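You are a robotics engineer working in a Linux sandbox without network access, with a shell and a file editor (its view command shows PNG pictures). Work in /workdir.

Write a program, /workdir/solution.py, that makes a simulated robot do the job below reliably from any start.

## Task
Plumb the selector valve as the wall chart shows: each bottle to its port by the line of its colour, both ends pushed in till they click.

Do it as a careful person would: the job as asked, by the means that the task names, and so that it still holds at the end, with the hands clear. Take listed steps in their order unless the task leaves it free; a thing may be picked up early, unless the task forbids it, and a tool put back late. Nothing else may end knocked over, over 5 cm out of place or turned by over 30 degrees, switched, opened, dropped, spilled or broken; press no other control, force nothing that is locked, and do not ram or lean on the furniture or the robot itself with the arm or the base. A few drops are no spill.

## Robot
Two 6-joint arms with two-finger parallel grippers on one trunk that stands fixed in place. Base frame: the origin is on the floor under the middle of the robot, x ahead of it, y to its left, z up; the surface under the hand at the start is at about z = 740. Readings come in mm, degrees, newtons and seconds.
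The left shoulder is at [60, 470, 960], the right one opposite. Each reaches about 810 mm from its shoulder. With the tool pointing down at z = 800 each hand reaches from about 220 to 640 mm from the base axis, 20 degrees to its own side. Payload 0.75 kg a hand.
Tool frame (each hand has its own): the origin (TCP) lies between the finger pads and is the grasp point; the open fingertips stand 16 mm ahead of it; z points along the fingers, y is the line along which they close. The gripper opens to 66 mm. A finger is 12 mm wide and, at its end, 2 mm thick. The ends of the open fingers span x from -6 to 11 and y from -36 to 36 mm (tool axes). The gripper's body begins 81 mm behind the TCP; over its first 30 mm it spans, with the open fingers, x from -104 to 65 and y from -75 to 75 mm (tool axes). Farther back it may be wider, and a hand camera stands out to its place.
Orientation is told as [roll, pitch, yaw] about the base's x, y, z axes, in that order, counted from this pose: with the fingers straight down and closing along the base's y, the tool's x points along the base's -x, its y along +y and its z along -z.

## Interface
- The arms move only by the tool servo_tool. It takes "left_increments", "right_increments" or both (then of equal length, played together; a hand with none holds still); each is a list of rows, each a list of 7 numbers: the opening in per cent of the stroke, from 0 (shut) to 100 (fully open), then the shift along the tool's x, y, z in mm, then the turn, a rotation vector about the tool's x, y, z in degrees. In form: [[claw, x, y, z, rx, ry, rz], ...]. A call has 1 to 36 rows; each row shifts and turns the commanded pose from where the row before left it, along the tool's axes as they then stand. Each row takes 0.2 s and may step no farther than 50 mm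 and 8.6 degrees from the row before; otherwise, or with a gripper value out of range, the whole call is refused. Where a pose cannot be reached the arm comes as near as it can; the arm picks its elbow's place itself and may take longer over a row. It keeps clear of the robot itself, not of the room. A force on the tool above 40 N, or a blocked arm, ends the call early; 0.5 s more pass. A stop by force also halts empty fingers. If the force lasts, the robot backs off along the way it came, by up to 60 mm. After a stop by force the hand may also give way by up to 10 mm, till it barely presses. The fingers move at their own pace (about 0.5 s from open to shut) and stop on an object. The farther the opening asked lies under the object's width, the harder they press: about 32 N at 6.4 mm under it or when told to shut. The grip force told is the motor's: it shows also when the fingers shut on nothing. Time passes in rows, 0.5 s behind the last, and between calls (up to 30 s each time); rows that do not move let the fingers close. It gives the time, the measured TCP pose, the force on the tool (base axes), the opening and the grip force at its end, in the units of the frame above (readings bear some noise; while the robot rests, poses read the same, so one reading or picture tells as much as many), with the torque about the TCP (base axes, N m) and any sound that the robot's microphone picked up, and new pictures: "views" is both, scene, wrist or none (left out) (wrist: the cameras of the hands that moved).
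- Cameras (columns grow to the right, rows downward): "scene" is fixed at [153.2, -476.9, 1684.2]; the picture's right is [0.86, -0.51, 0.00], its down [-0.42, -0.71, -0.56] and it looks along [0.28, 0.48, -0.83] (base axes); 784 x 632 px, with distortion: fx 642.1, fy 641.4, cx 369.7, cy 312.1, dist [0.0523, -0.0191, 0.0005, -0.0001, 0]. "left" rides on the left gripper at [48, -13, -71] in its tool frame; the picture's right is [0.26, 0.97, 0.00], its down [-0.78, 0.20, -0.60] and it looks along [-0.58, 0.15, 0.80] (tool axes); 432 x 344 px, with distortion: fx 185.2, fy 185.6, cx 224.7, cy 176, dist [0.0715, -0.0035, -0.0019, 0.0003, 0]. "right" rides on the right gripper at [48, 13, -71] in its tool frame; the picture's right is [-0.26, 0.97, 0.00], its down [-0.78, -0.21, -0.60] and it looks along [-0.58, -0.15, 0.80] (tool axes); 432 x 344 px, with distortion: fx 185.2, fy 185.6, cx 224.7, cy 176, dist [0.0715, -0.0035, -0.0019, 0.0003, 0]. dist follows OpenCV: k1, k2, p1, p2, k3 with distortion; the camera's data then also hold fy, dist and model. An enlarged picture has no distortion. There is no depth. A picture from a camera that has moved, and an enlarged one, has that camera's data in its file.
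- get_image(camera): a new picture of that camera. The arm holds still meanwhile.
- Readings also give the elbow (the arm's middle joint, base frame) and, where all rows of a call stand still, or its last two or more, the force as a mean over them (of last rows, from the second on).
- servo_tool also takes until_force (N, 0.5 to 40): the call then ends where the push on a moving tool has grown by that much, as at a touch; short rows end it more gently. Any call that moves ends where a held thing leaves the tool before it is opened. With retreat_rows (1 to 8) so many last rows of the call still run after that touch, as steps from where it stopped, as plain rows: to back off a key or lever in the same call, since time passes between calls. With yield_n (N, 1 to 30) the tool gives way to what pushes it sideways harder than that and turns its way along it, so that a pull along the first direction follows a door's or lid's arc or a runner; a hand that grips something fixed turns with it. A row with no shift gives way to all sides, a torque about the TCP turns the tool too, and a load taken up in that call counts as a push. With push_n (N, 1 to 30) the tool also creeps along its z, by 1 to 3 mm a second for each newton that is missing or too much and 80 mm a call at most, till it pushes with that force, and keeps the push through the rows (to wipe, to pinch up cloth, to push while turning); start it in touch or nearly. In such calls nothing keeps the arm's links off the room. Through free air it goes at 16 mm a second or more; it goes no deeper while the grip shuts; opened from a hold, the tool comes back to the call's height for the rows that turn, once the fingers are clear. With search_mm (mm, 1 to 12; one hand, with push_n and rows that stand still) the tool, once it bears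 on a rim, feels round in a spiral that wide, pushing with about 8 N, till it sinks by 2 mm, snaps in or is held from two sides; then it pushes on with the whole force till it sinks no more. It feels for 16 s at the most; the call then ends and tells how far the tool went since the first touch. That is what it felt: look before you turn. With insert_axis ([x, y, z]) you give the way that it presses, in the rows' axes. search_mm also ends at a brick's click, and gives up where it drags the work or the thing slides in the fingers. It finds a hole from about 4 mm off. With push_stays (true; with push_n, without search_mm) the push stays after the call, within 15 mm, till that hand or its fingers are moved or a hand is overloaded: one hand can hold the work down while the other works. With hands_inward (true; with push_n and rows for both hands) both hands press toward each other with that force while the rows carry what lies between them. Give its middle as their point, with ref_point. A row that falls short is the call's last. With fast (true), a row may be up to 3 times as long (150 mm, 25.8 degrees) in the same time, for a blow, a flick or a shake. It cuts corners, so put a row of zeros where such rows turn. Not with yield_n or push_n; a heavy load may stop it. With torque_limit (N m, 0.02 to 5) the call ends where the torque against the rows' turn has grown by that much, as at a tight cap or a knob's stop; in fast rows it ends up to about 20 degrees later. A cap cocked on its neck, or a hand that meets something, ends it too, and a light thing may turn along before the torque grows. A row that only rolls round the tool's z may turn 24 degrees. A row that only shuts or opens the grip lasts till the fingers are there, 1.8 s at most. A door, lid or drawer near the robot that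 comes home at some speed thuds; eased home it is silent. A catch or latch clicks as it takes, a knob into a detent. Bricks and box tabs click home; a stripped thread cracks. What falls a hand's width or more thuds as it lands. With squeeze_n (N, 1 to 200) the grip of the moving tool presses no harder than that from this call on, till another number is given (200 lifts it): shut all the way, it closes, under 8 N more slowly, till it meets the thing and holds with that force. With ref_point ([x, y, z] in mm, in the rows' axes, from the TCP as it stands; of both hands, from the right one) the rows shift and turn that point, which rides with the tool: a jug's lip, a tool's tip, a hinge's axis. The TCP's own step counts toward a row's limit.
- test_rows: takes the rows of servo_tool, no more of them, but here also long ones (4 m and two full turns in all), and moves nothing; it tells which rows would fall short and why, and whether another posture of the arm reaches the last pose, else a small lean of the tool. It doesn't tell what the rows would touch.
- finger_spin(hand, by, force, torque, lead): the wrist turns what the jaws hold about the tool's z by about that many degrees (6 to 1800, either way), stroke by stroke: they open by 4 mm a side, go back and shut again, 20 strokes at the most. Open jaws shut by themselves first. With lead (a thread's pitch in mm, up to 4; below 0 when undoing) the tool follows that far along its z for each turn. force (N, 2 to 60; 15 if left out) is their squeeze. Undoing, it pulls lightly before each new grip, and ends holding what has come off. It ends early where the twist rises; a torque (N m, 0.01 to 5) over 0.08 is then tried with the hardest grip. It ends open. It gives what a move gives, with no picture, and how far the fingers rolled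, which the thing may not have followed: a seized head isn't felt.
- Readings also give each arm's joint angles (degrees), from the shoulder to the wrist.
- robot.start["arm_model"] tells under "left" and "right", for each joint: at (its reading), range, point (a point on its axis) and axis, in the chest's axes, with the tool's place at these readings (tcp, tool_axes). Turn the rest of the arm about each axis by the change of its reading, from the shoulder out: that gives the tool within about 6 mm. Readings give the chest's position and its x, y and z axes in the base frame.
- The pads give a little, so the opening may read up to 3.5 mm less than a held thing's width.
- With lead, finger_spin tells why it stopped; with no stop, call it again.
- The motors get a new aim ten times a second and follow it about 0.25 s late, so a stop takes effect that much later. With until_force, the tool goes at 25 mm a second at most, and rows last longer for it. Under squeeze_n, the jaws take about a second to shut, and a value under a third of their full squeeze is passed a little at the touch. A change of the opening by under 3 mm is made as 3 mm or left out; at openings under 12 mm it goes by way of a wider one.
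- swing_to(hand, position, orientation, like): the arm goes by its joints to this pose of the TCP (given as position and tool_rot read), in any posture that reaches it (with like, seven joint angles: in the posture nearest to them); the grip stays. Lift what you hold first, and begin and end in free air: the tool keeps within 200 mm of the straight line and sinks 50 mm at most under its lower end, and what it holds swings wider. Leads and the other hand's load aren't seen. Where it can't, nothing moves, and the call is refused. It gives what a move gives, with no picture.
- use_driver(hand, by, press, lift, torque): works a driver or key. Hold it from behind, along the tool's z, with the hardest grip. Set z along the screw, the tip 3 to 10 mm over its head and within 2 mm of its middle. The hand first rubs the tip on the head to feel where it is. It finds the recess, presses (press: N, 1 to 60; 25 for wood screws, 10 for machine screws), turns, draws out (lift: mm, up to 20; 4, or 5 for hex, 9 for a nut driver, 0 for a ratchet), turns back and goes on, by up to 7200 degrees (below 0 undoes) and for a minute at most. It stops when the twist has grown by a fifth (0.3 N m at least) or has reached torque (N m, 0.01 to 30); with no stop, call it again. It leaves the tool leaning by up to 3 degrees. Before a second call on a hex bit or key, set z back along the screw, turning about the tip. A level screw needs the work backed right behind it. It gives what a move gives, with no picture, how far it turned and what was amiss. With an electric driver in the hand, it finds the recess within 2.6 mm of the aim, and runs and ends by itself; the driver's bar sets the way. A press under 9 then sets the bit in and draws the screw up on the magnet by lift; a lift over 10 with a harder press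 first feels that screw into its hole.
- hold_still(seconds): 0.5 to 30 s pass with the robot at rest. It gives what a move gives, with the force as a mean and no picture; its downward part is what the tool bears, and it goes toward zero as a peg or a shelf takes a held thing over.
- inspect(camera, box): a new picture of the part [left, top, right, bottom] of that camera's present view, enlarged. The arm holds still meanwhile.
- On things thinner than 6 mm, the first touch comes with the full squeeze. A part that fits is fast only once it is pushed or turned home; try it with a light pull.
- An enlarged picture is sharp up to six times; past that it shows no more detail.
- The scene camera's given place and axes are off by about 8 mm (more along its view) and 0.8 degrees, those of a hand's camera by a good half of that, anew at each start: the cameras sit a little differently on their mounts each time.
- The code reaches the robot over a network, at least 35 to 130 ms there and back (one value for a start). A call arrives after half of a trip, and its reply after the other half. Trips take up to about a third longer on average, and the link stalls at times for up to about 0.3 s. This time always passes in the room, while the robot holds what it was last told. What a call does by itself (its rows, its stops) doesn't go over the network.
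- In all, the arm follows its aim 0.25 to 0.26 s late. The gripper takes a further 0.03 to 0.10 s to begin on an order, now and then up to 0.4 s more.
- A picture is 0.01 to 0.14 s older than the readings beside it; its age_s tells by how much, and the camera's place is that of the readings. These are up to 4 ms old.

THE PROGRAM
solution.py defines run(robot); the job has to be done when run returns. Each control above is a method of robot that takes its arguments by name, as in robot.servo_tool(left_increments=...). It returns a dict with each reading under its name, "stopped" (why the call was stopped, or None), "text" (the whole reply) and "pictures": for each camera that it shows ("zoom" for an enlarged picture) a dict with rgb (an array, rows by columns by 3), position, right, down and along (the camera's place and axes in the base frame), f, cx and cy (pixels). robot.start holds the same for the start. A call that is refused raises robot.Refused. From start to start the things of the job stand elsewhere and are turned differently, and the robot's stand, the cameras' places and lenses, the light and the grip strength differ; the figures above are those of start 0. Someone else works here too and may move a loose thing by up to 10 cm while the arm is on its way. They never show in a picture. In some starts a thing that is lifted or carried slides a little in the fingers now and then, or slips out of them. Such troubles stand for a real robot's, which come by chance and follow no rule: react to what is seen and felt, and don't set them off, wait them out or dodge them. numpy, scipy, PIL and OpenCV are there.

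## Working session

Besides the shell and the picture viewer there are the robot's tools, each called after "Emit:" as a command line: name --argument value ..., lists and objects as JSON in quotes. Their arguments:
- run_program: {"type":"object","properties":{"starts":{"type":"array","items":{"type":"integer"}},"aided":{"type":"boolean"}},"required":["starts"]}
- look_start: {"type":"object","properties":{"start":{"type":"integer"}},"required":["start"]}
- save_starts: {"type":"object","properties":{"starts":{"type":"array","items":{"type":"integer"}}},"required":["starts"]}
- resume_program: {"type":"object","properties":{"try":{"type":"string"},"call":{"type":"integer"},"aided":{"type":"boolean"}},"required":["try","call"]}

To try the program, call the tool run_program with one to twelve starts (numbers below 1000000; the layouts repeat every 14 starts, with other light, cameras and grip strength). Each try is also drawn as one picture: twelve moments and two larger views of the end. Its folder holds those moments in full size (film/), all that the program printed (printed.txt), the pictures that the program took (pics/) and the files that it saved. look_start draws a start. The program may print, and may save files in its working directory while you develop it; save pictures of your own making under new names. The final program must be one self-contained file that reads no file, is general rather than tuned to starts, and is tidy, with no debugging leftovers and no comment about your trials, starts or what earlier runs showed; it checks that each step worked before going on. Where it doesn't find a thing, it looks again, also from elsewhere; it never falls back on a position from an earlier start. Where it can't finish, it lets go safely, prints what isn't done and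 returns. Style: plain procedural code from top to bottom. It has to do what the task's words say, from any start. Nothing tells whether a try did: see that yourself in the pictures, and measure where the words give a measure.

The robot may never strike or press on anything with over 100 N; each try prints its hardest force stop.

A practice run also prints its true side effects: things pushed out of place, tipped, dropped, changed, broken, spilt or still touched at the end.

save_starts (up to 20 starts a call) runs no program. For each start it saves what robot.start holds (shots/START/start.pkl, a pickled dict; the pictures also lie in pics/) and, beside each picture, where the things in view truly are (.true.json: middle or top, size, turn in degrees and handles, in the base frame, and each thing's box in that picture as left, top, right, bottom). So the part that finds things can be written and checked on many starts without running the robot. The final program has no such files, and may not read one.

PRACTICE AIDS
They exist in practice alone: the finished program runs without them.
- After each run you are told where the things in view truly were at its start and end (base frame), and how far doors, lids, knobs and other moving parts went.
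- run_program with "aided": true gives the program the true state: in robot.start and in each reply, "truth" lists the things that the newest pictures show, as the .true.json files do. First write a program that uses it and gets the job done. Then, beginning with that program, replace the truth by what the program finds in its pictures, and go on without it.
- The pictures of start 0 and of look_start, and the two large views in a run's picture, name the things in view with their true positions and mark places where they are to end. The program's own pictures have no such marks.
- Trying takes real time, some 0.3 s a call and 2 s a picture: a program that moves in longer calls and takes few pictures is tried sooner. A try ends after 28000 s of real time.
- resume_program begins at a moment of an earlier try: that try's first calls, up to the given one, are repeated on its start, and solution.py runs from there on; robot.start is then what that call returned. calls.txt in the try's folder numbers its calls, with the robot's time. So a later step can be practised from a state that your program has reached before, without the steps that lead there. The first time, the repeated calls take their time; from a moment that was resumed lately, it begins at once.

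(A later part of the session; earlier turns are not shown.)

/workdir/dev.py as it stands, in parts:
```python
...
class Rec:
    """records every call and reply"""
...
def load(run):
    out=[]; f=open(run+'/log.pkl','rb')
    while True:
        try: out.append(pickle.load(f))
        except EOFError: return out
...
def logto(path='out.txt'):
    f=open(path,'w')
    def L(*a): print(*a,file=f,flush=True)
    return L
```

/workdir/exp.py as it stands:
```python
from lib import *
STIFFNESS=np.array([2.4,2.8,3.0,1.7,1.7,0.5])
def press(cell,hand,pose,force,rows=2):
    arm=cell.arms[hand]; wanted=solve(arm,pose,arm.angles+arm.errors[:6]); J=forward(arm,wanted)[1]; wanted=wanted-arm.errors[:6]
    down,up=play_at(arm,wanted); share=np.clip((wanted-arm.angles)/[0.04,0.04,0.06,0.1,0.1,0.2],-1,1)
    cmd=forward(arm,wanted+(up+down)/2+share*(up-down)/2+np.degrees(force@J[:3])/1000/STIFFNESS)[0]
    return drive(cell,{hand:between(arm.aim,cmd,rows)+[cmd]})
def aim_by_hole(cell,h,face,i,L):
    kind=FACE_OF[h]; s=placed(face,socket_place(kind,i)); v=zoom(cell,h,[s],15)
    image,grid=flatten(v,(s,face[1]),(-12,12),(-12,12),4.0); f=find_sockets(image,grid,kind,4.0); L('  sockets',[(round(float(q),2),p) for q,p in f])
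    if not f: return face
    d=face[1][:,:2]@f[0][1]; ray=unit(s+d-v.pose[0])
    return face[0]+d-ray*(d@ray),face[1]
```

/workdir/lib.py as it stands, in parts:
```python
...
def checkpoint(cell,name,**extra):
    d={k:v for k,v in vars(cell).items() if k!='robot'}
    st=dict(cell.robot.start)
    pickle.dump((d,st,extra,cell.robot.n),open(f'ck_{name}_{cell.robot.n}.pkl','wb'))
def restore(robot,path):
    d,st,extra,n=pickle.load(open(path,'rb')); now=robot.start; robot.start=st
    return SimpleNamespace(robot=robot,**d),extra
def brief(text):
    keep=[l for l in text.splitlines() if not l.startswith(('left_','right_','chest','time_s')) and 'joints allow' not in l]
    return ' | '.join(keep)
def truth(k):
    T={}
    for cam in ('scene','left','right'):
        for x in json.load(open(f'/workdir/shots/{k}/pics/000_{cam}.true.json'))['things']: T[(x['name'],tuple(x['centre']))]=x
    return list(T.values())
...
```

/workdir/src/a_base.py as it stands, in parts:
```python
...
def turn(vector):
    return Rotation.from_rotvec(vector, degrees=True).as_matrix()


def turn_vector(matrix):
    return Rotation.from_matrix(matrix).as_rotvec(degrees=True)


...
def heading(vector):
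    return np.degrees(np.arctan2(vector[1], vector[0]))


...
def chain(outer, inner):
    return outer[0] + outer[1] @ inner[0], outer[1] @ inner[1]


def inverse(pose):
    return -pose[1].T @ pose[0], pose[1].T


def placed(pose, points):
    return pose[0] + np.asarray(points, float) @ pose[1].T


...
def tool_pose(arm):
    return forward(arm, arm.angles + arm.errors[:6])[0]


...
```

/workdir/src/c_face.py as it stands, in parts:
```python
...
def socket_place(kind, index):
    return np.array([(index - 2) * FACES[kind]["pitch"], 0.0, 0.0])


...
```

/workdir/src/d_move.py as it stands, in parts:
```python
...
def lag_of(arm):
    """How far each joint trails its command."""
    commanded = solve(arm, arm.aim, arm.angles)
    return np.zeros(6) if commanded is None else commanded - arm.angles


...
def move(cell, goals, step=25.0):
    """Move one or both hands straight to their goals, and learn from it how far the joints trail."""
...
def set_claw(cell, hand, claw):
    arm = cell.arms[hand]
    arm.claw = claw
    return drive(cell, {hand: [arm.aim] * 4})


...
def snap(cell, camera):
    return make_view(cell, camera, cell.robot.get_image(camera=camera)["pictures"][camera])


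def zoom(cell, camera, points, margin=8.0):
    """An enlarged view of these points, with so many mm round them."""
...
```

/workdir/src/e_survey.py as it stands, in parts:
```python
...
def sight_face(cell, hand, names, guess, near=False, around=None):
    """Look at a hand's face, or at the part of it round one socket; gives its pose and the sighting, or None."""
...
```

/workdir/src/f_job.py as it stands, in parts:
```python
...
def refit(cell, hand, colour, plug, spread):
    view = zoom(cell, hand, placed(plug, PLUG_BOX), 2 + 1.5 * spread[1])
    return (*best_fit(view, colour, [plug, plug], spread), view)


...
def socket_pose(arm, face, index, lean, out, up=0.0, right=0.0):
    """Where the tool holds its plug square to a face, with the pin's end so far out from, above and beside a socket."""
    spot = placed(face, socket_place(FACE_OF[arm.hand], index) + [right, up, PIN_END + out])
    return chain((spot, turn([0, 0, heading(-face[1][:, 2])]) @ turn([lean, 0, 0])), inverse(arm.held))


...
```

Emit:
resume_program --try "runs/017_start0" --call 105 --aided true

```text
start 0: the program ran to its end; ended at 143 s after 18 calls; force stops 0; side effects: ln blue line a is still touched; ln blue line b is still touched; picture: runs/018_start0/film.png
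truly, at the start (base frame, mm): green line middle [237.0, 9.0, 743.0]; green connector middle [227.0, 250.0, 747.0], turned -2.0 degrees; red line middle [272.0, -30.0, 743.0]; red connector middle [261.0, 210.0, 747.0], turned -10.0 degrees; red connector middle [283.0, -271.0, 747.0], turned -3.0 degrees; purple line middle [327.0, -22.0, 743.0]; purple connector middle [325.0, 219.0, 747.0], turned -7.0 degrees; purple connector middle [328.0, -263.0, 747.0], turned -4.0 degrees; yellow line middle [358.0, -55.0, 743.0]; yellow connector middle [356.0, 186.0, 747.0], turned -7.0 degrees; yellow connector middle [359.0, -295.0, 747.0], turned -6.0 degrees; blue line middle [395.0, -23.0, 743.0]; blue connector middle [392.0, 218.0, 747.0], turned -5.0 degrees; blue connector middle [397.0, -263.0, 747.0], turned -6.0 degrees; bottle station middle [538.0, 138.0, 826.0], turned -62.0 degrees; selector valve middle [601.0, -161.0, 797.0], turned -83.0 degrees
truly, at the end (base frame, mm): green line middle [237.0, 9.0, 743.0]; green connector middle [227.0, 250.0, 747.0], turned -2.0 degrees; red line middle [272.0, -30.0, 743.0]; red connector middle [261.0, 210.0, 747.0], turned -10.0 degrees; purple line middle [322.0, -22.0, 743.0]; purple connector middle [325.0, 219.0, 747.0], turned 11.0 degrees; yellow line middle [338.0, -57.0, 743.0]; yellow connector middle [356.0, 182.0, 747.0], turned -12.0 degrees; yellow connector middle [359.0, -295.0, 747.0], turned 2.0 degrees; blue line middle [409.0, -122.0, 789.0]; blue connector middle [507.0, 64.0, 780.0], turned -67.0 degrees; blue connector middle [479.0, -266.0, 861.0], turned -45.0 degrees; bottle station middle [540.0, 138.0, 826.0], turned -61.0 degrees; selector valve middle [601.0, -161.0, 797.0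], turned -83.0 degrees
```

```bash
cd /workdir && cat runs/018_start0/out.txt; rm -f view/m.png; python3 mont.py 4 400 $(ls runs/018_start0/pics/*.png | tail -4)
```

```text
1 6 pin at [ 0.57  0.84 -1.18] F [-9.06  1.7   9.57] lag [-1.73 -0.25 -0.88 -0.67  0.08 -0.24] None 
2 8 pin at [ 0.84  0.85 -2.61] F [-8.98  1.5  11.76] lag [-2.   -0.34 -0.76 -1.5  -0.02  0.39] None 
3 10 pin at [ 0.76  0.8  -3.38] F [-8.51  1.41 14.73] lag [-2.62 -0.49 -0.6  -1.45 -0.17 -0.34] None 
4 12 pin at [ 0.76  0.58 -5.12] F [9.51 0.84 9.58] lag [-3.   -1.57  0.18 -1.62 -0.28 -0.11] None 
6 14 pin at [ 1.03  0.4  -7.81] F [-0.69  6.63 16.39] lag [-3.39 -0.51 -0.11 -1.62  0.17 -0.06] None 
7 16 pin at [ 1.25  0.42 -7.73] F [-6.84  0.52 19.47] lag [-4.1  -0.52 -0.98 -1.63  0.16  0.05] None 
8 18 pin at [ 1.12  0.38 -7.69] F [ 4.28  3.95 18.35] lag [-4.54 -0.81 -0.17 -2.34  0.09  0.51] None 
9 20 pin at [ 1.33  0.41 -7.6 ] F [ 1.45  6.24 20.02] lag [-5.02 -0.52 -0.4  -2.5   0.24  0.54] None 
11 22 pin at [ 1.48  0.4  -7.68] F [-4.02  1.74 22.89] lag [-5.51 -0.62 -0.82 -2.62  0.25  0.25] None 
12 24 pin at [ 1.43  0.32 -7.64] F [ 2.73  0.95 21.27] lag [-6.02 -1.3  -0.22 -2.71  0.15  0.19] None 
13 26 pin at [ 1.52  0.23 -7.5 ] F [ 6.23 -4.25 19.85] lag [-6.5  -2.57 -0.31 -2.89  0.11  0.52] None 
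14 28 pin at [ 1.52  1.4  -8.72] F [ 6.2  -5.04 21.19] lag [-7.02 -2.43 -0.3  -2.42  0.11  0.16] None 
15 30 pin at [  0.32   1.74 -10.04] F [-5.43 -2.11 -0.85] lag [0. 0. 0. 0. 0. 0.] stopped in row 3 (left hand): the arm was blocked; the commanded pose is now the measured one stops so far: 1 | stopped in row 3 (left hand): the arm was blocked; the commanded pose is now the measured one
17 held [-0.78  0.08 11.12] [  -0.26 -157.36   -0.84] 1.72 12.2
[ 0.5   0.94 -9.71]
```

View /workdir/view/m.png

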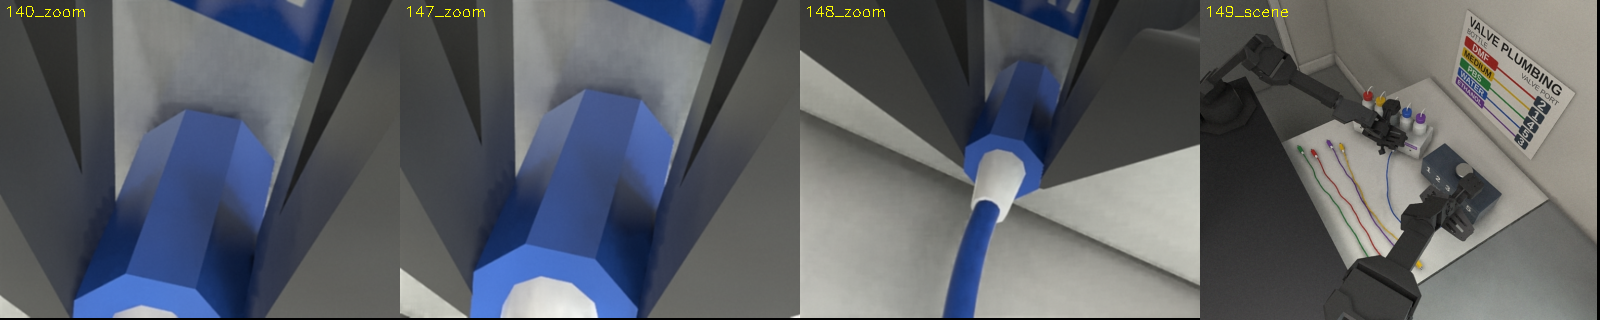

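```bash
cd /workdir && python3 - <<'E'
from lib import *
log=load('runs/018_start0')
keys=set()
for n,(name,kw,r) in enumerate(log): keys|=set(r)
print(keys)
for n in (4,6,15): print(n,log[n][2]['text'],'\n')
for x in truth(0):
    if 'station' in x['name'] or 'valve' in x['name'] or 'blue' in x['name']: print(x)
E
cat runs/018_start0/printed.txt; ls runs/018_start0/film
```

```text
{'text', 'chest axes', 'left_contact_force', 'stopped in row 3 (left hand)', 'left_torque', 'truth', 'left_elbow', 'right_joint angles', '6.02 times; it has an f, cx and cy of its own', 'right_torque', 'left_tool_rot', 'left_position', 'stopped', 'right_grasp_force', 'pictures', 'time_s', 'taken', 'right_elbow', '2.86 times; it has an f, cx and cy of its own', 'left_finger_gap', '5.94 times; it has an f, cx and cy of its own', 'right_finger_gap', 'right_contact_force', 'chest position', 'stops so far', 'arm_model', 'left_joint angles', 'right_tool_rot', "left joints allow a turn about the tool's z of", 'right_position', 'left_grasp_force'}
4 time_s: 131.0
left_position: [503.2, 64.7, 790.7]
left_tool_rot: [-10.5, -22.2, 28.8]
left_contact_force: [-4.0, -12.9, 0.8]
left_torque: [0.06, 0.12, -0.01]
left_finger_gap: 12.2
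left_grasp_force: 31.8
left_joint angles: [48.6, 52.0, 0.0, 62.8, -24.1, 52.0, 88.0]
left_elbow: [240.9, 264.9, 1098.1]
right_position: [474.2, -261.0, 874.2]
right_tool_rot: [-1.6, -25.7, 10.5]
right_contact_force: [0.6, 0.0, -0.9]
right_torque: [0.01, 0.0, 0.01]
right_finger_gap: 12.2
right_grasp_force: 32.5
right_joint angles: [31.2, 16.3, 0.0, 109.9, -19.9, 31.7, 36.0]
right_elbow: [181.1, -397.0, 1231.0]
left joints allow a turn about the tool's z of: [260.0, -80.0]
chest position: [-0.2, -0.1, 960.0]
chest axes: [[1.0, 0.0, 0.0003], [0.0, 1.0, 0.0001], [-0.0003, -0.0001, 1.0]] 

6 time_s: 132.3
left_position: [505.6, 65.8, 790.4]
left_tool_rot: [-10.7, -22.3, 28.7]
left_contact_force: [-14.8, -7.1, 6.6]
left_torque: [-0.07, 0.02, -0.07]
left_finger_gap: 12.2
left_grasp_force: 32.0
left_joint angles: [48.3, 51.9, 0.0, 62.8, -24.2, 51.6, 87.7]
left_elbow: [240.9, 265.7, 1098.0]
right_position: [474.1, -261.2, 874.4]
right_tool_rot: [-1.6, -25.7, 10.5]
right_contact_force: [0.6, 0.4, -0.8]
right_torque: [-0.01, 0.04, -0.01]
right_finger_gap: 12.2
right_grasp_force: 32.3
right_joint angles: [31.2, 16.3, 0.0, 109.9, -19.9, 31.7, 36.0]
right_elbow: [181.1, -397.0, 1231.0]
left joints allow a turn about the tool's z of: [260.0, -80.0]
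chest position: [-0.3, -0.2, 960.0]
chest axes: [[1.0, 0.0, 0.0005], [0.0, 1.0, 0.0002], [-0.0005, -0.0002, 1.0]] 

15 time_s: 142.2
left_position: [507.2, 67.4, 791.7]
left_tool_rot: [-10.4, -22.5, 28.6]
left_contact_force: [-1.8, 5.2, -2.1]
left_torque: [-0.13, -0.04, -0.06]
left_finger_gap: 12.2
left_grasp_force: 31.6
left_joint angles: [48.2, 52.0, 0.0, 62.6, -24.3, 51.9, 87.5]
left_elbow: [242.0, 266.9, 1097.9]
right_position: [474.6, -261.0, 875.4]
right_tool_rot: [-1.5, -25.8, 10.4]
right_contact_force: [-0.4, -1.2, -1.0]
right_torque: [0.02, -0.08, 0.01]
right_finger_gap: 12.2
right_grasp_force: 32.1
right_joint angles: [31.2, 16.2, 0.0, 109.9, -19.8, 31.7, 36.0]
right_elbow: [180.0, -397.0, 1232.1]
left joints allow a turn about the tool's z of: [260.0, -80.0]
chest position: [0.2, -0.0, 960.0]
chest axes: [[1.0, 0.0, -0.0001], [0.0, 1.0, 0.0], [0.0001, 0.0, 1.0]]
stops so far: 1
stopped in row 3 (left hand): the arm was blocked; the commanded pose is now the measured one 

{'name': 'blue line', 'centre': [395.0, -23.0, 743.0], 'corners': [[392.0, 197.0, 747.0], [397.0, -243.0, 747.0], [397.0, -243.0, 747.0], [392.0, 197.0, 747.0]], 'top_z': 747.0, 'box': [203, 16, 461, 106]}
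{'name': 'blue connector', 'centre': [392.0, 218.0, 747.0], 'size': [13.0, 13.0, 46.0], 'yaw': -5.0, 'tilt': 90, 'foot_top_z': [740.0, 753.0]}
{'name': 'blue connector', 'centre': [397.0, -263.0, 747.0], 'size': [13.0, 13.0, 46.0], 'yaw': -6.0, 'tilt': 90, 'foot_top_z': [740.0, 753.0], 'box': [179, 102, 205, 116]}
{'name': 'bottle station', 'centre': [538.0, 138.0, 826.0], 'size': [270.0, 100.0, 173.0], 'yaw': -62.0, 'tilt': 0, 'foot_top_z': [740.0, 913.0], 'box': [376, 83, 456, 213]}
{'name': 'selector valve', 'centre': [601.0, -161.0, 797.0], 'size': [240.0, 100.0, 114.0], 'yaw': -83.0, 'tilt': 0, 'foot_top_z': [740.0, 854.0], 'box': [208, 150, 350, 246]}
00_95s.png
01_100s.png
02_106s.png
03_112s.png
04_118s.png
05_126s.png
06_126s.png
07_126s.png
08_134s.png
09_141s.png
10_143s.png
11_143s.png
```

View /workdir/runs/018_start0/film.png

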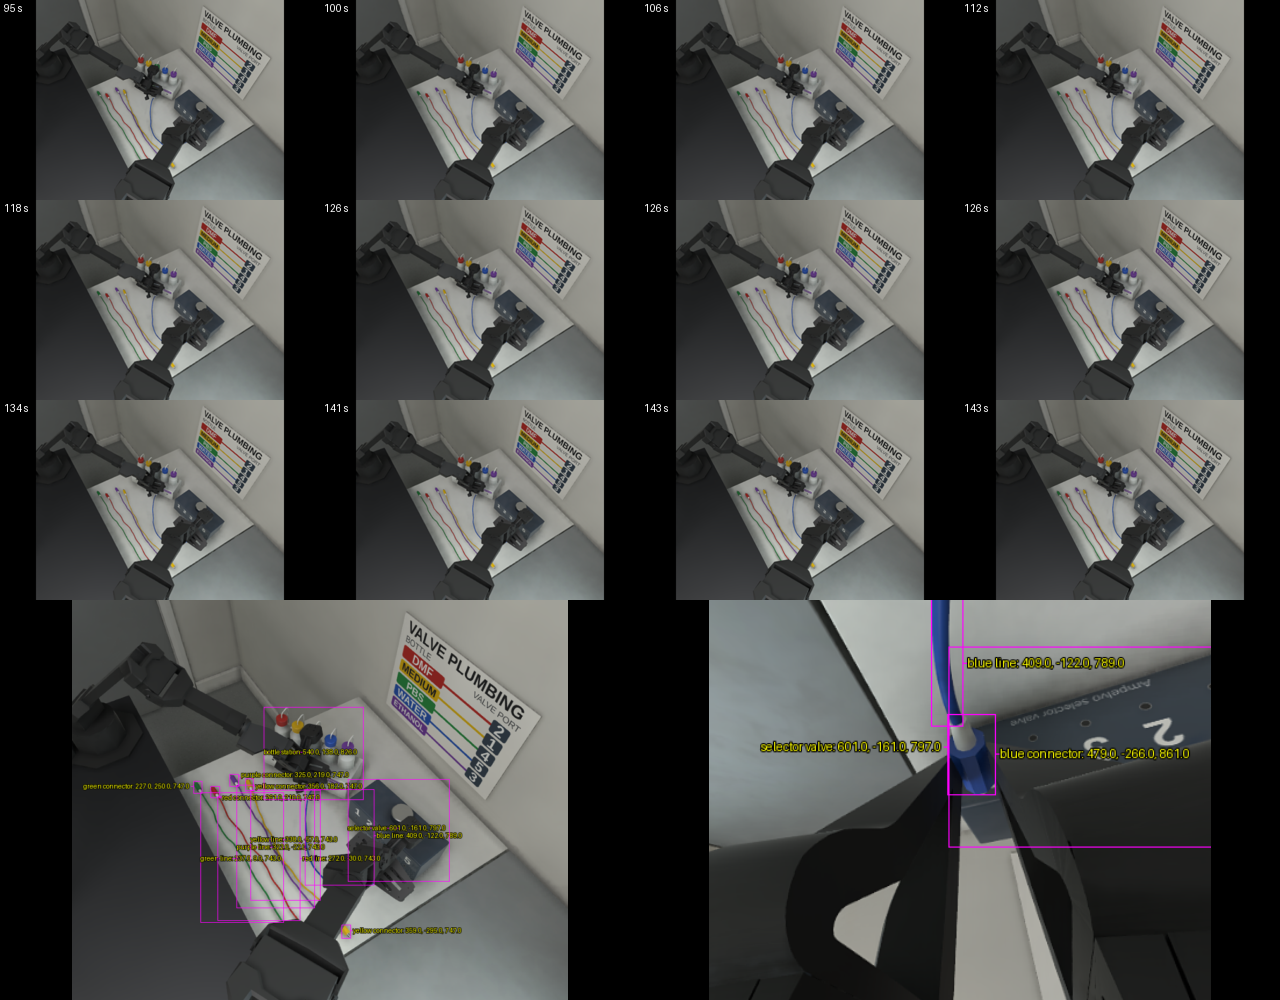

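```bash
cd /workdir && python3 - <<'E'
from lib import *
log=load('runs/018_start0')
print(log[5][2]['text'])
for n in range(1,19):
    for t in log[n][2].get('truth',[]) or []:
        if isinstance(t,dict) and (t['name']=='blue connector' and t['centre'][1]>0 or t['name']=='bottle station'): print(n,t)
print(str(log[5][2]['truth'])[:1500])
E
cat > solution.py <<'E'
import sys; sys.path.insert(0,'/workdir')
from exp import *
def run(robot):
    robot=Rec(robot); L=logto(); cell,ex=restore(robot,'/workdir/runs/018_start0/ck_in_18.pkl'); colour='blue'; face=ex['face']; lean=ex['lean']
    h='left'; a=cell.arms[h]; i=3
    def hand_check():
        plug,q,v=refit(cell,h,colour,chain(tool_pose(a),a.held),HELD_SPREAD); a.held=chain(inverse(v.tool),plug); L(robot.n,'held',a.held[0],turn_vector(a.held[1]),round(q,2),a.gap)
    def pin():
        return chain(inverse(face),chain(chain(tool_pose(a),a.held),(np.array([PIN_END,0,0]),np.eye(3))))[0]-socket_place('station',i)
    def show(r,*x): L(robot.n,*x,'pin at',pin(),'F',a.force@face[1],'lag',lag_of(a),r['stopped'],brief(r['text']))
    s=placed(face,socket_place('station',i)); p0=pin()
    for F in range(0,16,2):
        p=pin()
        r=press(cell,h,socket_pose(a,face,i,lean[h],p[2]+2,p0[1],p0[0]),F*face[1][:,2]); show(r,-F)
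        if r['stopped'] or pin()[2]>-3: break
    v=zoom(cell,h,[s],15); hand_check(); L(pin())
E
```

```text
5.94 times; it has an f, cx and cy of its own
1 {'name': 'blue connector', 'centre': [500.0, 60.0, 780.0], 'size': [13.0, 13.0, 46.0], 'yaw': -61.0, 'tilt': 90, 'foot_top_z': [772.0, 788.0]}
1 {'name': 'bottle station', 'centre': [538.0, 138.0, 826.0], 'size': [270.0, 100.0, 173.0], 'yaw': -62.0, 'tilt': 0, 'foot_top_z': [740.0, 913.0]}
2 {'name': 'blue connector', 'centre': [501.0, 61.0, 780.0], 'size': [13.0, 13.0, 46.0], 'yaw': -62.0, 'tilt': 90, 'foot_top_z': [772.0, 788.0]}
2 {'name': 'bottle station', 'centre': [538.0, 138.0, 826.0], 'size': [270.0, 100.0, 173.0], 'yaw': -62.0, 'tilt': 0, 'foot_top_z': [740.0, 913.0]}
3 {'name': 'blue connector', 'centre': [502.0, 61.0, 780.0], 'size': [13.0, 13.0, 46.0], 'yaw': -61.0, 'tilt': 90, 'foot_top_z': [772.0, 788.0]}
3 {'name': 'bottle station', 'centre': [538.0, 138.0, 826.0], 'size': [270.0, 100.0, 173.0], 'yaw': -62.0, 'tilt': 0, 'foot_top_z': [740.0, 913.0]}
4 {'name': 'blue connector', 'centre': [504.0, 62.0, 780.0], 'size': [13.0, 13.0, 46.0], 'yaw': -60.0, 'tilt': 90, 'foot_top_z': [772.0, 788.0]}
4 {'name': 'bottle station', 'centre': [539.0, 138.0, 826.0], 'size': [270.0, 100.0, 173.0], 'yaw': -62.0, 'tilt': 0, 'foot_top_z': [740.0, 913.0]}
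5 {'name': 'blue connector', 'centre': [506.0, 63.0, 780.0], 'size': [13.0, 13.0, 46.0], 'yaw': -60.0, 'tilt': 90, 'foot_top_z': [772.0, 788.0]}
5 {'name': 'bottle station', 'centre': [539.0, 138.0, 826.0], 'size': [270.0, 100.0, 173.0], 'yaw': -62.0, 'tilt': 0, 'foot_top_z': [740.0, 913.0]}
6 {'name': 'blue connector', 'centre': [506.0, 63.0, 780.0], 'size': [13.0, 13.0, 46.0], 'yaw': -59.0, 'tilt': 90, 'foot_top_z': [772.0, 788.0]}
6 {'name': 'bottle station', 'centre': [539.0, 138.0, 826.0], 'size': [270.0, 100.0, 173.0], 'yaw': -62.0, 'tilt': 0, 'foot_top_z': [740.0, 913.0]}
7 {'name': 'blue connector', 'centre': [506.0, 63.0, 780.0], 'size': [13.0, 13.0, 46.0], 'yaw': -60.0, 'tilt': 90, 'foot_top_z': [772.0, 788.0]}
7 {'name': 'bottle station', 'centre': [539.0, 138.0, 826.0], 'size': [270.0, 100.0, 173.0], 'yaw': -62.0, 'tilt': 0, 'foot_top_z': [740.0, 913.0]}
8 {'name': 'blue connector', 'centre': [506.0, 63.0, 780.0], 'size': [13.0, 13.0, 46.0], 'yaw': -60.0, 'tilt': 90, 'foot_top_z': [772.0, 788.0]}
8 {'name': 'bottle station', 'centre': [539.0, 138.0, 826.0], 'size': [270.0, 100.0, 173.0], 'yaw': -62.0, 'tilt': 0, 'foot_top_z': [740.0, 913.0]}
9 {'name': 'blue connector', 'centre': [506.0, 63.0, 780.0], 'size': [13.0, 13.0, 46.0], 'yaw': -60.0, 'tilt': 90, 'foot_top_z': [772.0, 788.0]}
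9 {'name': 'bottle station', 'centre': [539.0, 138.0, 826.0], 'size': [270.0, 100.0, 173.0], 'yaw': -62.0, 'tilt': 0, 'foot_top_z': [740.0, 913.0]}
10 {'name': 'blue connector', 'centre': [506.0, 63.0, 780.0], 'size': [13.0, 13.0, 46.0], 'yaw': -60.0, 'tilt': 90, 'foot_top_z': [772.0, 788.0]}
10 {'name': 'bottle station', 'centre': [539.0, 138.0, 826.0], 'size': [270.0, 100.0, 173.0], 'yaw': -62.0, 'tilt': 0, 'foot_top_z': [740.0, 913.0]}
11 {'name': 'blue connector', 'centre': [506.0, 63.0, 780.0], 'size': [13.0, 13.0, 46.0], 'yaw': -60.0, 'tilt': 90, 'foot_top_z': [772.0, 788.0]}
11 {'name': 'bottle station', 'centre': [539.0, 138.0, 826.0], 'size': [270.0, 100.0, 173.0], 'yaw': -62.0, 'tilt': 0, 'foot_top_z': [740.0, 913.0]}
12 {'name': 'blue connector', 'centre': [506.0, 63.0, 780.0], 'size': [13.0, 13.0, 46.0], 'yaw': -60.0, 'tilt': 90, 'foot_top_z': [772.0, 788.0]}
12 {'name': 'bottle station', 'centre': [539.0, 138.0, 826.0], 'size': [270.0, 100.0, 173.0], 'yaw': -62.0, 'tilt': 0, 'foot_top_z': [740.0, 913.0]}
13 {'name': 'blue connector', 'centre': [506.0, 63.0, 780.0], 'size': [13.0, 13.0, 46.0], 'yaw': -60.0, 'tilt': 90, 'foot_top_z': [772.0, 788.0]}
13 {'name': 'bottle station', 'centre': [539.0, 138.0, 826.0], 'size': [270.0, 100.0, 173.0], 'yaw': -62.0, 'tilt': 0, 'foot_top_z': [740.0, 913.0]}
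14 {'name': 'blue connector', 'centre': [507.0, 64.0, 780.0], 'size': [13.0, 13.0, 46.0], 'yaw': -66.0, 'tilt': 89, 'foot_top_z': [772.0, 789.0]}
14 {'name': 'bottle station', 'centre': [540.0, 138.0, 826.0], 'size': [270.0, 100.0, 173.0], 'yaw': -61.0, 'tilt': 0, 'foot_top_z': [740.0, 913.0]}
15 {'name': 'blue connector', 'centre': [507.0, 64.0, 780.0], 'size': [13.0, 13.0, 46.0], 'yaw': -67.0, 'tilt': 88, 'foot_top_z': [772.0, 789.0]}
15 {'name': 'bottle station', 'centre': [540.0, 138.0, 826.0], 'size': [270.0, 100.0, 173.0], 'yaw': -61.0, 'tilt': 0, 'foot_top_z': [740.0, 913.0]}
16 {'name': 'blue connector', 'centre': [507.0, 64.0, 780.0], 'size': [13.0, 13.0, 46.0], 'yaw': -67.0, 'tilt': 88, 'foot_top_z': [772.0, 789.0]}
16 {'name': 'bottle station', 'centre': [540.0, 138.0, 826.0], 'size': [270.0, 100.0, 173.0], 'yaw': -61.0, 'tilt': 0, 'foot_top_z': [740.0, 913.0]}
17 {'name': 'blue connector', 'centre': [507.0, 64.0, 780.0], 'size': [13.0, 13.0, 46.0], 'yaw': -67.0, 'tilt': 88, 'foot_top_z': [772.0, 789.0]}
17 {'name': 'bottle station', 'centre': [540.0, 138.0, 826.0], 'size': [270.0, 100.0, 173.0], 'yaw': -61.0, 'tilt': 0, 'foot_top_z': [740.0, 913.0]}
18 {'name': 'blue connector', 'centre': [507.0, 64.0, 780.0], 'size': [13.0, 13.0, 46.0], 'yaw': -67.0, 'tilt': 88, 'foot_top_z': [772.0, 789.0]}
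18 {'name': 'bottle station', 'centre': [540.0, 138.0, 826.0], 'size': [270.0, 100.0, 173.0], 'yaw': -61.0, 'tilt': 0, 'foot_top_z': [740.0, 913.0]}
[{'name': 'green line', 'centre': [237.0, 9.0, 743.0], 'corners': [[228.0, 229.0, 747.0], [247.0, -211.0, 747.0], [247.0, -211.0, 747.0], [228.0, 229.0, 747.0]], 'top_z': 747.0}, {'name': 'green connector', 'centre': [227.0, 250.0, 747.0], 'size': [13.0, 13.0, 46.0], 'yaw': -2.0, 'tilt': 90, 'foot_top_z': [740.0, 753.0]}, {'name': 'red line', 'centre': [272.0, -30.0, 743.0], 'corners': [[262.0, 190.0, 747.0], [282.0, -250.0, 747.0], [282.0, -250.0, 747.0], [262.0, 190.0, 747.0]], 'top_z': 747.0}, {'name': 'red connector', 'centre': [261.0, 210.0, 747.0], 'size': [13.0, 13.0, 46.0], 'yaw': -10.0, 'tilt': 90, 'foot_top_z': [740.0, 753.0]}, {'name': 'purple line', 'centre': [322.0, -22.0, 743.0], 'corners': [[325.0, 198.0, 747.0], [328.0, -242.0, 747.0], [328.0, -242.0, 747.0], [325.0, 198.0, 747.0]], 'top_z': 747.0}, {'name': 'purple connector', 'centre': [325.0, 219.0, 747.0], 'size': [13.0, 13.0, 46.0], 'yaw': 11.0, 'tilt': 90, 'foot_top_z': [740.0, 753.0]}, {'name': 'yellow line', 'centre': [338.0, -57.0, 743.0], 'corners': [[352.0, 161.0, 747.0], [358.0, -274.0, 747.0], [358.0, -274.0, 747.0], [352.0, 161.0, 747.0]], 'top_z': 747.0}, {'name': 'yellow connector', 'centre': [356.0, 182.0, 747.0], 'size': [13.0, 13.0, 46.0], 'yaw': -12.0, 'tilt': 90, 'foot_top_z': [740.0, 753.0]}, {'name': 'yellow connector', 'centre': [359.0, -295.0, 747.0], 'size': [13.0, 13.0, 46.0], 'yaw': 2.0, 'tilt': 90, 'foot_top_z': [740.0, 753.0]}, {'name': 'blue line', 'centre': [409.0, -123.0, 788.0
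```

Emit:
resume_program --try "runs/018_start0" --call 123 --aided true

```text
start 0: the program ran to its end; ended at 150 s after 8 calls; force stops 0; side effects: ln blue line a is still touched; ln blue line b is still touched; picture: runs/019_start0/film.png
truly, at the start (base frame, mm): green line middle [237.0, 9.0, 743.0]; green connector middle [227.0, 250.0, 747.0], turned -2.0 degrees; red line middle [272.0, -30.0, 743.0]; red connector middle [261.0, 210.0, 747.0], turned -10.0 degrees; red connector middle [283.0, -271.0, 747.0], turned -3.0 degrees; purple line middle [327.0, -22.0, 743.0]; purple connector middle [325.0, 219.0, 747.0], turned -7.0 degrees; purple connector middle [328.0, -263.0, 747.0], turned -4.0 degrees; yellow line middle [358.0, -55.0, 743.0]; yellow connector middle [356.0, 186.0, 747.0], turned -7.0 degrees; yellow connector middle [359.0, -295.0, 747.0], turned -6.0 degrees; blue line middle [395.0, -23.0, 743.0]; blue connector middle [392.0, 218.0, 747.0], turned -5.0 degrees; blue connector middle [397.0, -263.0, 747.0], turned -6.0 degrees; bottle station middle [538.0, 138.0, 826.0], turned -62.0 degrees; selector valve middle [601.0, -161.0, 797.0], turned -83.0 degrees
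truly, at the end (base frame, mm): green line middle [237.0, 9.0, 743.0]; green connector middle [227.0, 250.0, 747.0], turned -2.0 degrees; red line middle [272.0, -30.0, 743.0]; red connector middle [261.0, 210.0, 747.0], turned -10.0 degrees; purple line middle [322.0, -22.0, 743.0]; purple connector middle [325.0, 219.0, 747.0], turned 11.0 degrees; yellow line middle [338.0, -57.0, 743.0]; yellow connector middle [356.0, 182.0, 747.0], turned -12.0 degrees; yellow connector middle [359.0, -295.0, 747.0], turned 2.0 degrees; blue line middle [393.0, -137.0, 790.0]; blue connector middle [486.0, 40.0, 790.0], turned -68.0 degrees; blue connector middle [479.0, -266.0, 861.0], turned -45.0 degrees; bottle station middle [540.0, 138.0, 826.0], turned -61.0 degrees; selector valve middle [601.0, -161.0, 797.0], turned -83.0 degrees
```

```bash
cd /workdir && cat runs/019_start0/out.txt
```

```text
1 0 pin at [ 0.56  1.43 -9.23] F [ 5.23 -6.09 -2.99] lag [ 0.23 -0.24  0.05 -0.12  0.24 -0.  ] None stops so far: 1
2 -2 pin at [ 0.65  1.52 -9.24] F [-6.59 -5.62 -4.18] lag [ 0.77 -0.27 -0.6   0.34  0.22  0.02] None stops so far: 1
3 -4 pin at [ 0.39  1.48 -9.34] F [-1.48 -8.82 -6.1 ] lag [ 1.24 -1.13  0.03  0.5  -0.    0.28] None stops so far: 1
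4 -6 pin at [ 0.27  1.3  -8.83] F [ 12.   -10.39 -10.15] lag [ 1.68 -2.82  0.23  0.73  0.01  0.06] None stops so far: 1
5 -8 pin at [ 0.56  1.45 -7.08] F [-5.71 -2.33 -7.56] lag [ 2.   -0.35 -0.45  0.98 -0.02 -0.53] None stops so far: 1
6 -10 pin at [12.44 10.79 20.41] F [ 8.55 -2.88 -1.57] lag [ 0.17 -1.8   0.39  0.1  -0.06 -0.04] None heard: pop | stops so far: 1
8 held [-0.59  0.09 11.06] [  -0.92 -156.36   -1.51] 1.76 12.2
[12.4  10.35 20.61]
```

```bash
cd /workdir && cat > solution.py <<'E'
import sys; sys.path.insert(0,'/workdir')
from exp import *
def run(robot):
    robot=Rec(robot); L=logto(); cell,ex=restore(robot,'/workdir/runs/017_start0/ck_in_31.pkl'); colour='blue'; face=ex['face']; lean=ex['lean']
    h='left'; a=cell.arms[h]; i=3
    def hand_check():
        plug,q,v=refit(cell,h,colour,chain(tool_pose(a),a.held),HELD_SPREAD); a.held=chain(inverse(v.tool),plug); L(robot.n,'held',a.held[0],turn_vector(a.held[1]),round(q,2),a.gap)
    def pin():
        return chain(inverse(face),chain(chain(tool_pose(a),a.held),(np.array([PIN_END,0,0]),np.eye(3))))[0]-socket_place('station',i)
    def show(r,*x): L(robot.n,*x,'pin at',pin(),'F',a.force@face[1],'lag',lag_of(a),r['stopped'],brief(r['text']),r.get('heard'))
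    s=placed(face,socket_place('station',i))
    for F in range(6,20):
        p=pin()
        r=press(cell,h,socket_pose(a,face,i,lean[h],p[2]-2,0,0),-F*face[1][:,2]); show(r,F)
        if r['stopped'] or 'click' in r['text']: break
    p=pin(); r=press(cell,h,socket_pose(a,face,i,lean[h],p[2],p[1],p[0]),np.zeros(3),4); show(r,0)
    v=zoom(cell,h,[s],15); hand_check(); L(pin())
    for F in (2,4,5):
        r=press(cell,h,socket_pose(a,face,i,lean[h],p[2]+1,p[1],p[0]),F*face[1][:,2]); show(r,-F)
    r=press(cell,h,socket_pose(a,face,i,lean[h],p[2],p[1],p[0]),np.zeros(3),2); show(r,0)
    r=set_claw(cell,h,36); show(r); hand_check(); L(pin())
    P=tool_pose(a); r=move(cell,{h:(P[0]+[0,0,25]+5*face[1][:,2],P[1])},10); show(r)
    r=move(cell,{h:(P[0]+[0,0,70]+60*face[1][:,2],P[1])},15); show(r)
    a.claw=100; set_claw(cell,h,100); snap(cell,h)
    f=sight_face(cell,h,cell.names[h],face,True); 
    if f: face=f[0]; L(len(f[1][1]))
    G=(placed(face,socket_place('station',i)+[0,0,15]),turn([0,0,heading(-face[1][:,2])])@turn([lean[h],0,0]))
    plug,q,v=refit(cell,h,colour,G,np.array([2,2,2,2,10,3,3.])); L('seated',chain(inverse(G),plug)[0],turn_vector(G[1].T@plug[1]),q)
    snap(cell,'scene')
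    checkpoint(cell,'in',face=face,lean=lean)
E
```

```text
(no output)
```

Emit:
resume_program --try "runs/017_start0" --call 105 --aided true

```text
start 0: the program ran to its end; ended at 158 s after 30 calls; force stops 0; side effects: ln blue line b is still touched; picture: runs/020_start0/film.png
truly, at the start (base frame, mm): green line middle [237.0, 9.0, 743.0]; green connector middle [227.0, 250.0, 747.0], turned -2.0 degrees; red line middle [272.0, -30.0, 743.0]; red connector middle [261.0, 210.0, 747.0], turned -10.0 degrees; red connector middle [283.0, -271.0, 747.0], turned -3.0 degrees; purple line middle [327.0, -22.0, 743.0]; purple connector middle [325.0, 219.0, 747.0], turned -7.0 degrees; purple connector middle [328.0, -263.0, 747.0], turned -4.0 degrees; yellow line middle [358.0, -55.0, 743.0]; yellow connector middle [356.0, 186.0, 747.0], turned -7.0 degrees; yellow connector middle [359.0, -295.0, 747.0], turned -6.0 degrees; blue line middle [395.0, -23.0, 743.0]; blue connector middle [392.0, 218.0, 747.0], turned -5.0 degrees; blue connector middle [397.0, -263.0, 747.0], turned -6.0 degrees; bottle station middle [538.0, 138.0, 826.0], turned -62.0 degrees; selector valve middle [601.0, -161.0, 797.0], turned -83.0 degrees
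truly, at the end (base frame, mm): green line middle [237.0, 9.0, 743.0]; green connector middle [227.0, 250.0, 747.0], turned -2.0 degrees; red line middle [272.0, -30.0, 743.0]; red connector middle [261.0, 210.0, 747.0], turned -10.0 degrees; purple line middle [322.0, -22.0, 743.0]; purple connector middle [325.0, 219.0, 747.0], turned 11.0 degrees; yellow line middle [338.0, -57.0, 743.0]; yellow connector middle [356.0, 182.0, 747.0], turned -12.0 degrees; yellow connector middle [359.0, -295.0, 747.0], turned 2.0 degrees; blue line middle [409.0, -124.0, 787.0]; blue connector middle [506.0, 63.0, 780.0], turned -55.0 degrees; blue connector middle [479.0, -266.0, 862.0], turned -48.0 degrees; bottle station middle [539.0, 138.0, 826.0], turned -62.0 degrees; selector valve middle [601.0, -161.0, 797.0], turned -83.0 degrees
```

```bash
cd /workdir && cat runs/020_start0/out.txt; rm -f view/m.png; python3 mont.py 4 400 $(ls runs/020_start0/pics/*.png | tail -7)
```

```text
1 6 pin at [ 0.55  0.85 -1.18] F [-8.87  1.6   9.44] lag [-1.73 -0.21 -0.97 -0.63  0.19 -0.37] None  None
2 7 pin at [ 0.7   0.82 -2.84] F [-8.03  2.6  11.47] lag [-1.77 -0.42 -0.57 -1.37 -0.06  0.02] None  None
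3 8 pin at [ 0.64  0.86 -2.97] F [ 0.74  5.12 11.15] lag [-2.19 -0.3  -0.02 -1.2  -0.18 -0.34] None  None
4 9 pin at [ 1.    0.79 -3.28] F [-11.19   2.6   14.21] lag [-2.45 -0.45 -0.67 -1.21 -0.21 -0.14] None  None
5 10 pin at [ 0.72  0.67 -3.43] F [ 1.74  3.63 12.47] lag [-2.66 -1.38 -0.02 -1.28 -0.2  -0.1 ] None  None
6 11 pin at [ 0.81  0.76 -3.7 ] F [-2.42  5.72 14.11] lag [-2.91 -0.44 -0.49 -1.49 -0.19 -0.22] None  None
7 12 pin at [ 0.63  0.71 -7.83] F [ 3.05  4.73 11.7 ] lag [-2.75 -0.41 -0.13 -1.55  0.26  0.22] None heard: snap snap
8 13 pin at [ 0.94  0.62 -7.79] F [-9.26  2.51 17.61] lag [-3.37 -0.39 -1.03 -1.37  0.19  0.04] None  None
9 14 pin at [ 1.03  0.57 -7.84] F [-8.6   2.82 18.08] lag [-3.58 -0.46 -0.9  -2.    0.07  0.41] None  None
10 15 pin at [ 1.02  0.55 -7.84] F [ 1.24  7.24 17.87] lag [-3.79 -0.44 -0.13 -2.19  0.01  0.4 ] None  None
11 16 pin at [ 1.11  0.54 -7.88] F [-6.24  4.83 22.16] lag [-4.04 -0.51 -0.38 -2.26  0.05  0.29] None  None
12 17 pin at [ 1.06  0.44 -7.79] F [ 0.53  8.84 19.19] lag [-4.29 -0.51 -0.1  -2.33 -0.05  0.16] None  None
13 18 pin at [ 1.54  0.21 -7.91] F [ 0.74  5.65 22.02] lag [-4.53 -0.56 -0.16 -2.3   0.18  0.17] None  None
14 19 pin at [ 1.51  0.21 -7.73] F [ 3.55  1.75 19.1 ] lag [-4.79 -1.04 -0.33 -2.41  0.3   0.35] None  None
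15 0 pin at [ 0.65  0.49 -8.33] F [-8.21  0.99  2.66] lag [ 0.15 -0.16 -0.95 -0.16  0.18  0.17] None  None
17 held [-0.87  0.06 10.42] [  -0.79 -160.12   -1.09] 1.71 12.2
[ 0.27  1.4  -7.84]
18 -2 pin at [ 0.21  1.18 -8.07] F [-12.89   4.97   1.41] lag [ 0.52 -0.22 -0.44  0.01 -0.41  0.  ] None  None
19 -4 pin at [ 0.06  1.3  -8.1 ] F [-4.05  5.69 -1.59] lag [ 1.11 -0.18  0.34  0.34 -0.64 -0.23] None  None
20 -5 pin at [ 0.28  0.8  -8.04] F [-3.99  7.58 -4.05] lag [ 1.22 -0.16 -0.1   1.08 -0.37 -0.46] None  None
21 0 pin at [ 0.77  0.46 -7.59] F [-8.83  7.59  3.57] lag [-0.12 -0.22 -0.75  0.02 -0.36 -0.13] None  None
22 pin at [ 2.12  0.34 -8.06] F [-1.03  1.6   0.02] lag [-0.03 -0.24 -0.8  -0.13  0.19 -0.08] None  None
23 held [-1.01  2.01 10.1 ] [  -1.27 -162.07    0.23] 1.73 24.2
[-0.24  0.89 -8.09]
24 pin at [-1.49 26.27 -4.1 ] F [-2.24 -2.8   0.4 ] lag [ 0.27 -2.92 -0.55 -0.19 -0.18  0.17] None  None
25 pin at [-0.02 70.64 51.84] F [ 9.7  -1.18 -1.41] lag [ 0.18 -3.    0.25 -0.18  0.08  0.04] None  None
4
seated [-0.07 -0.53  1.27] [ 0.9  -1.95  0.92] 1.7104170350801378
```

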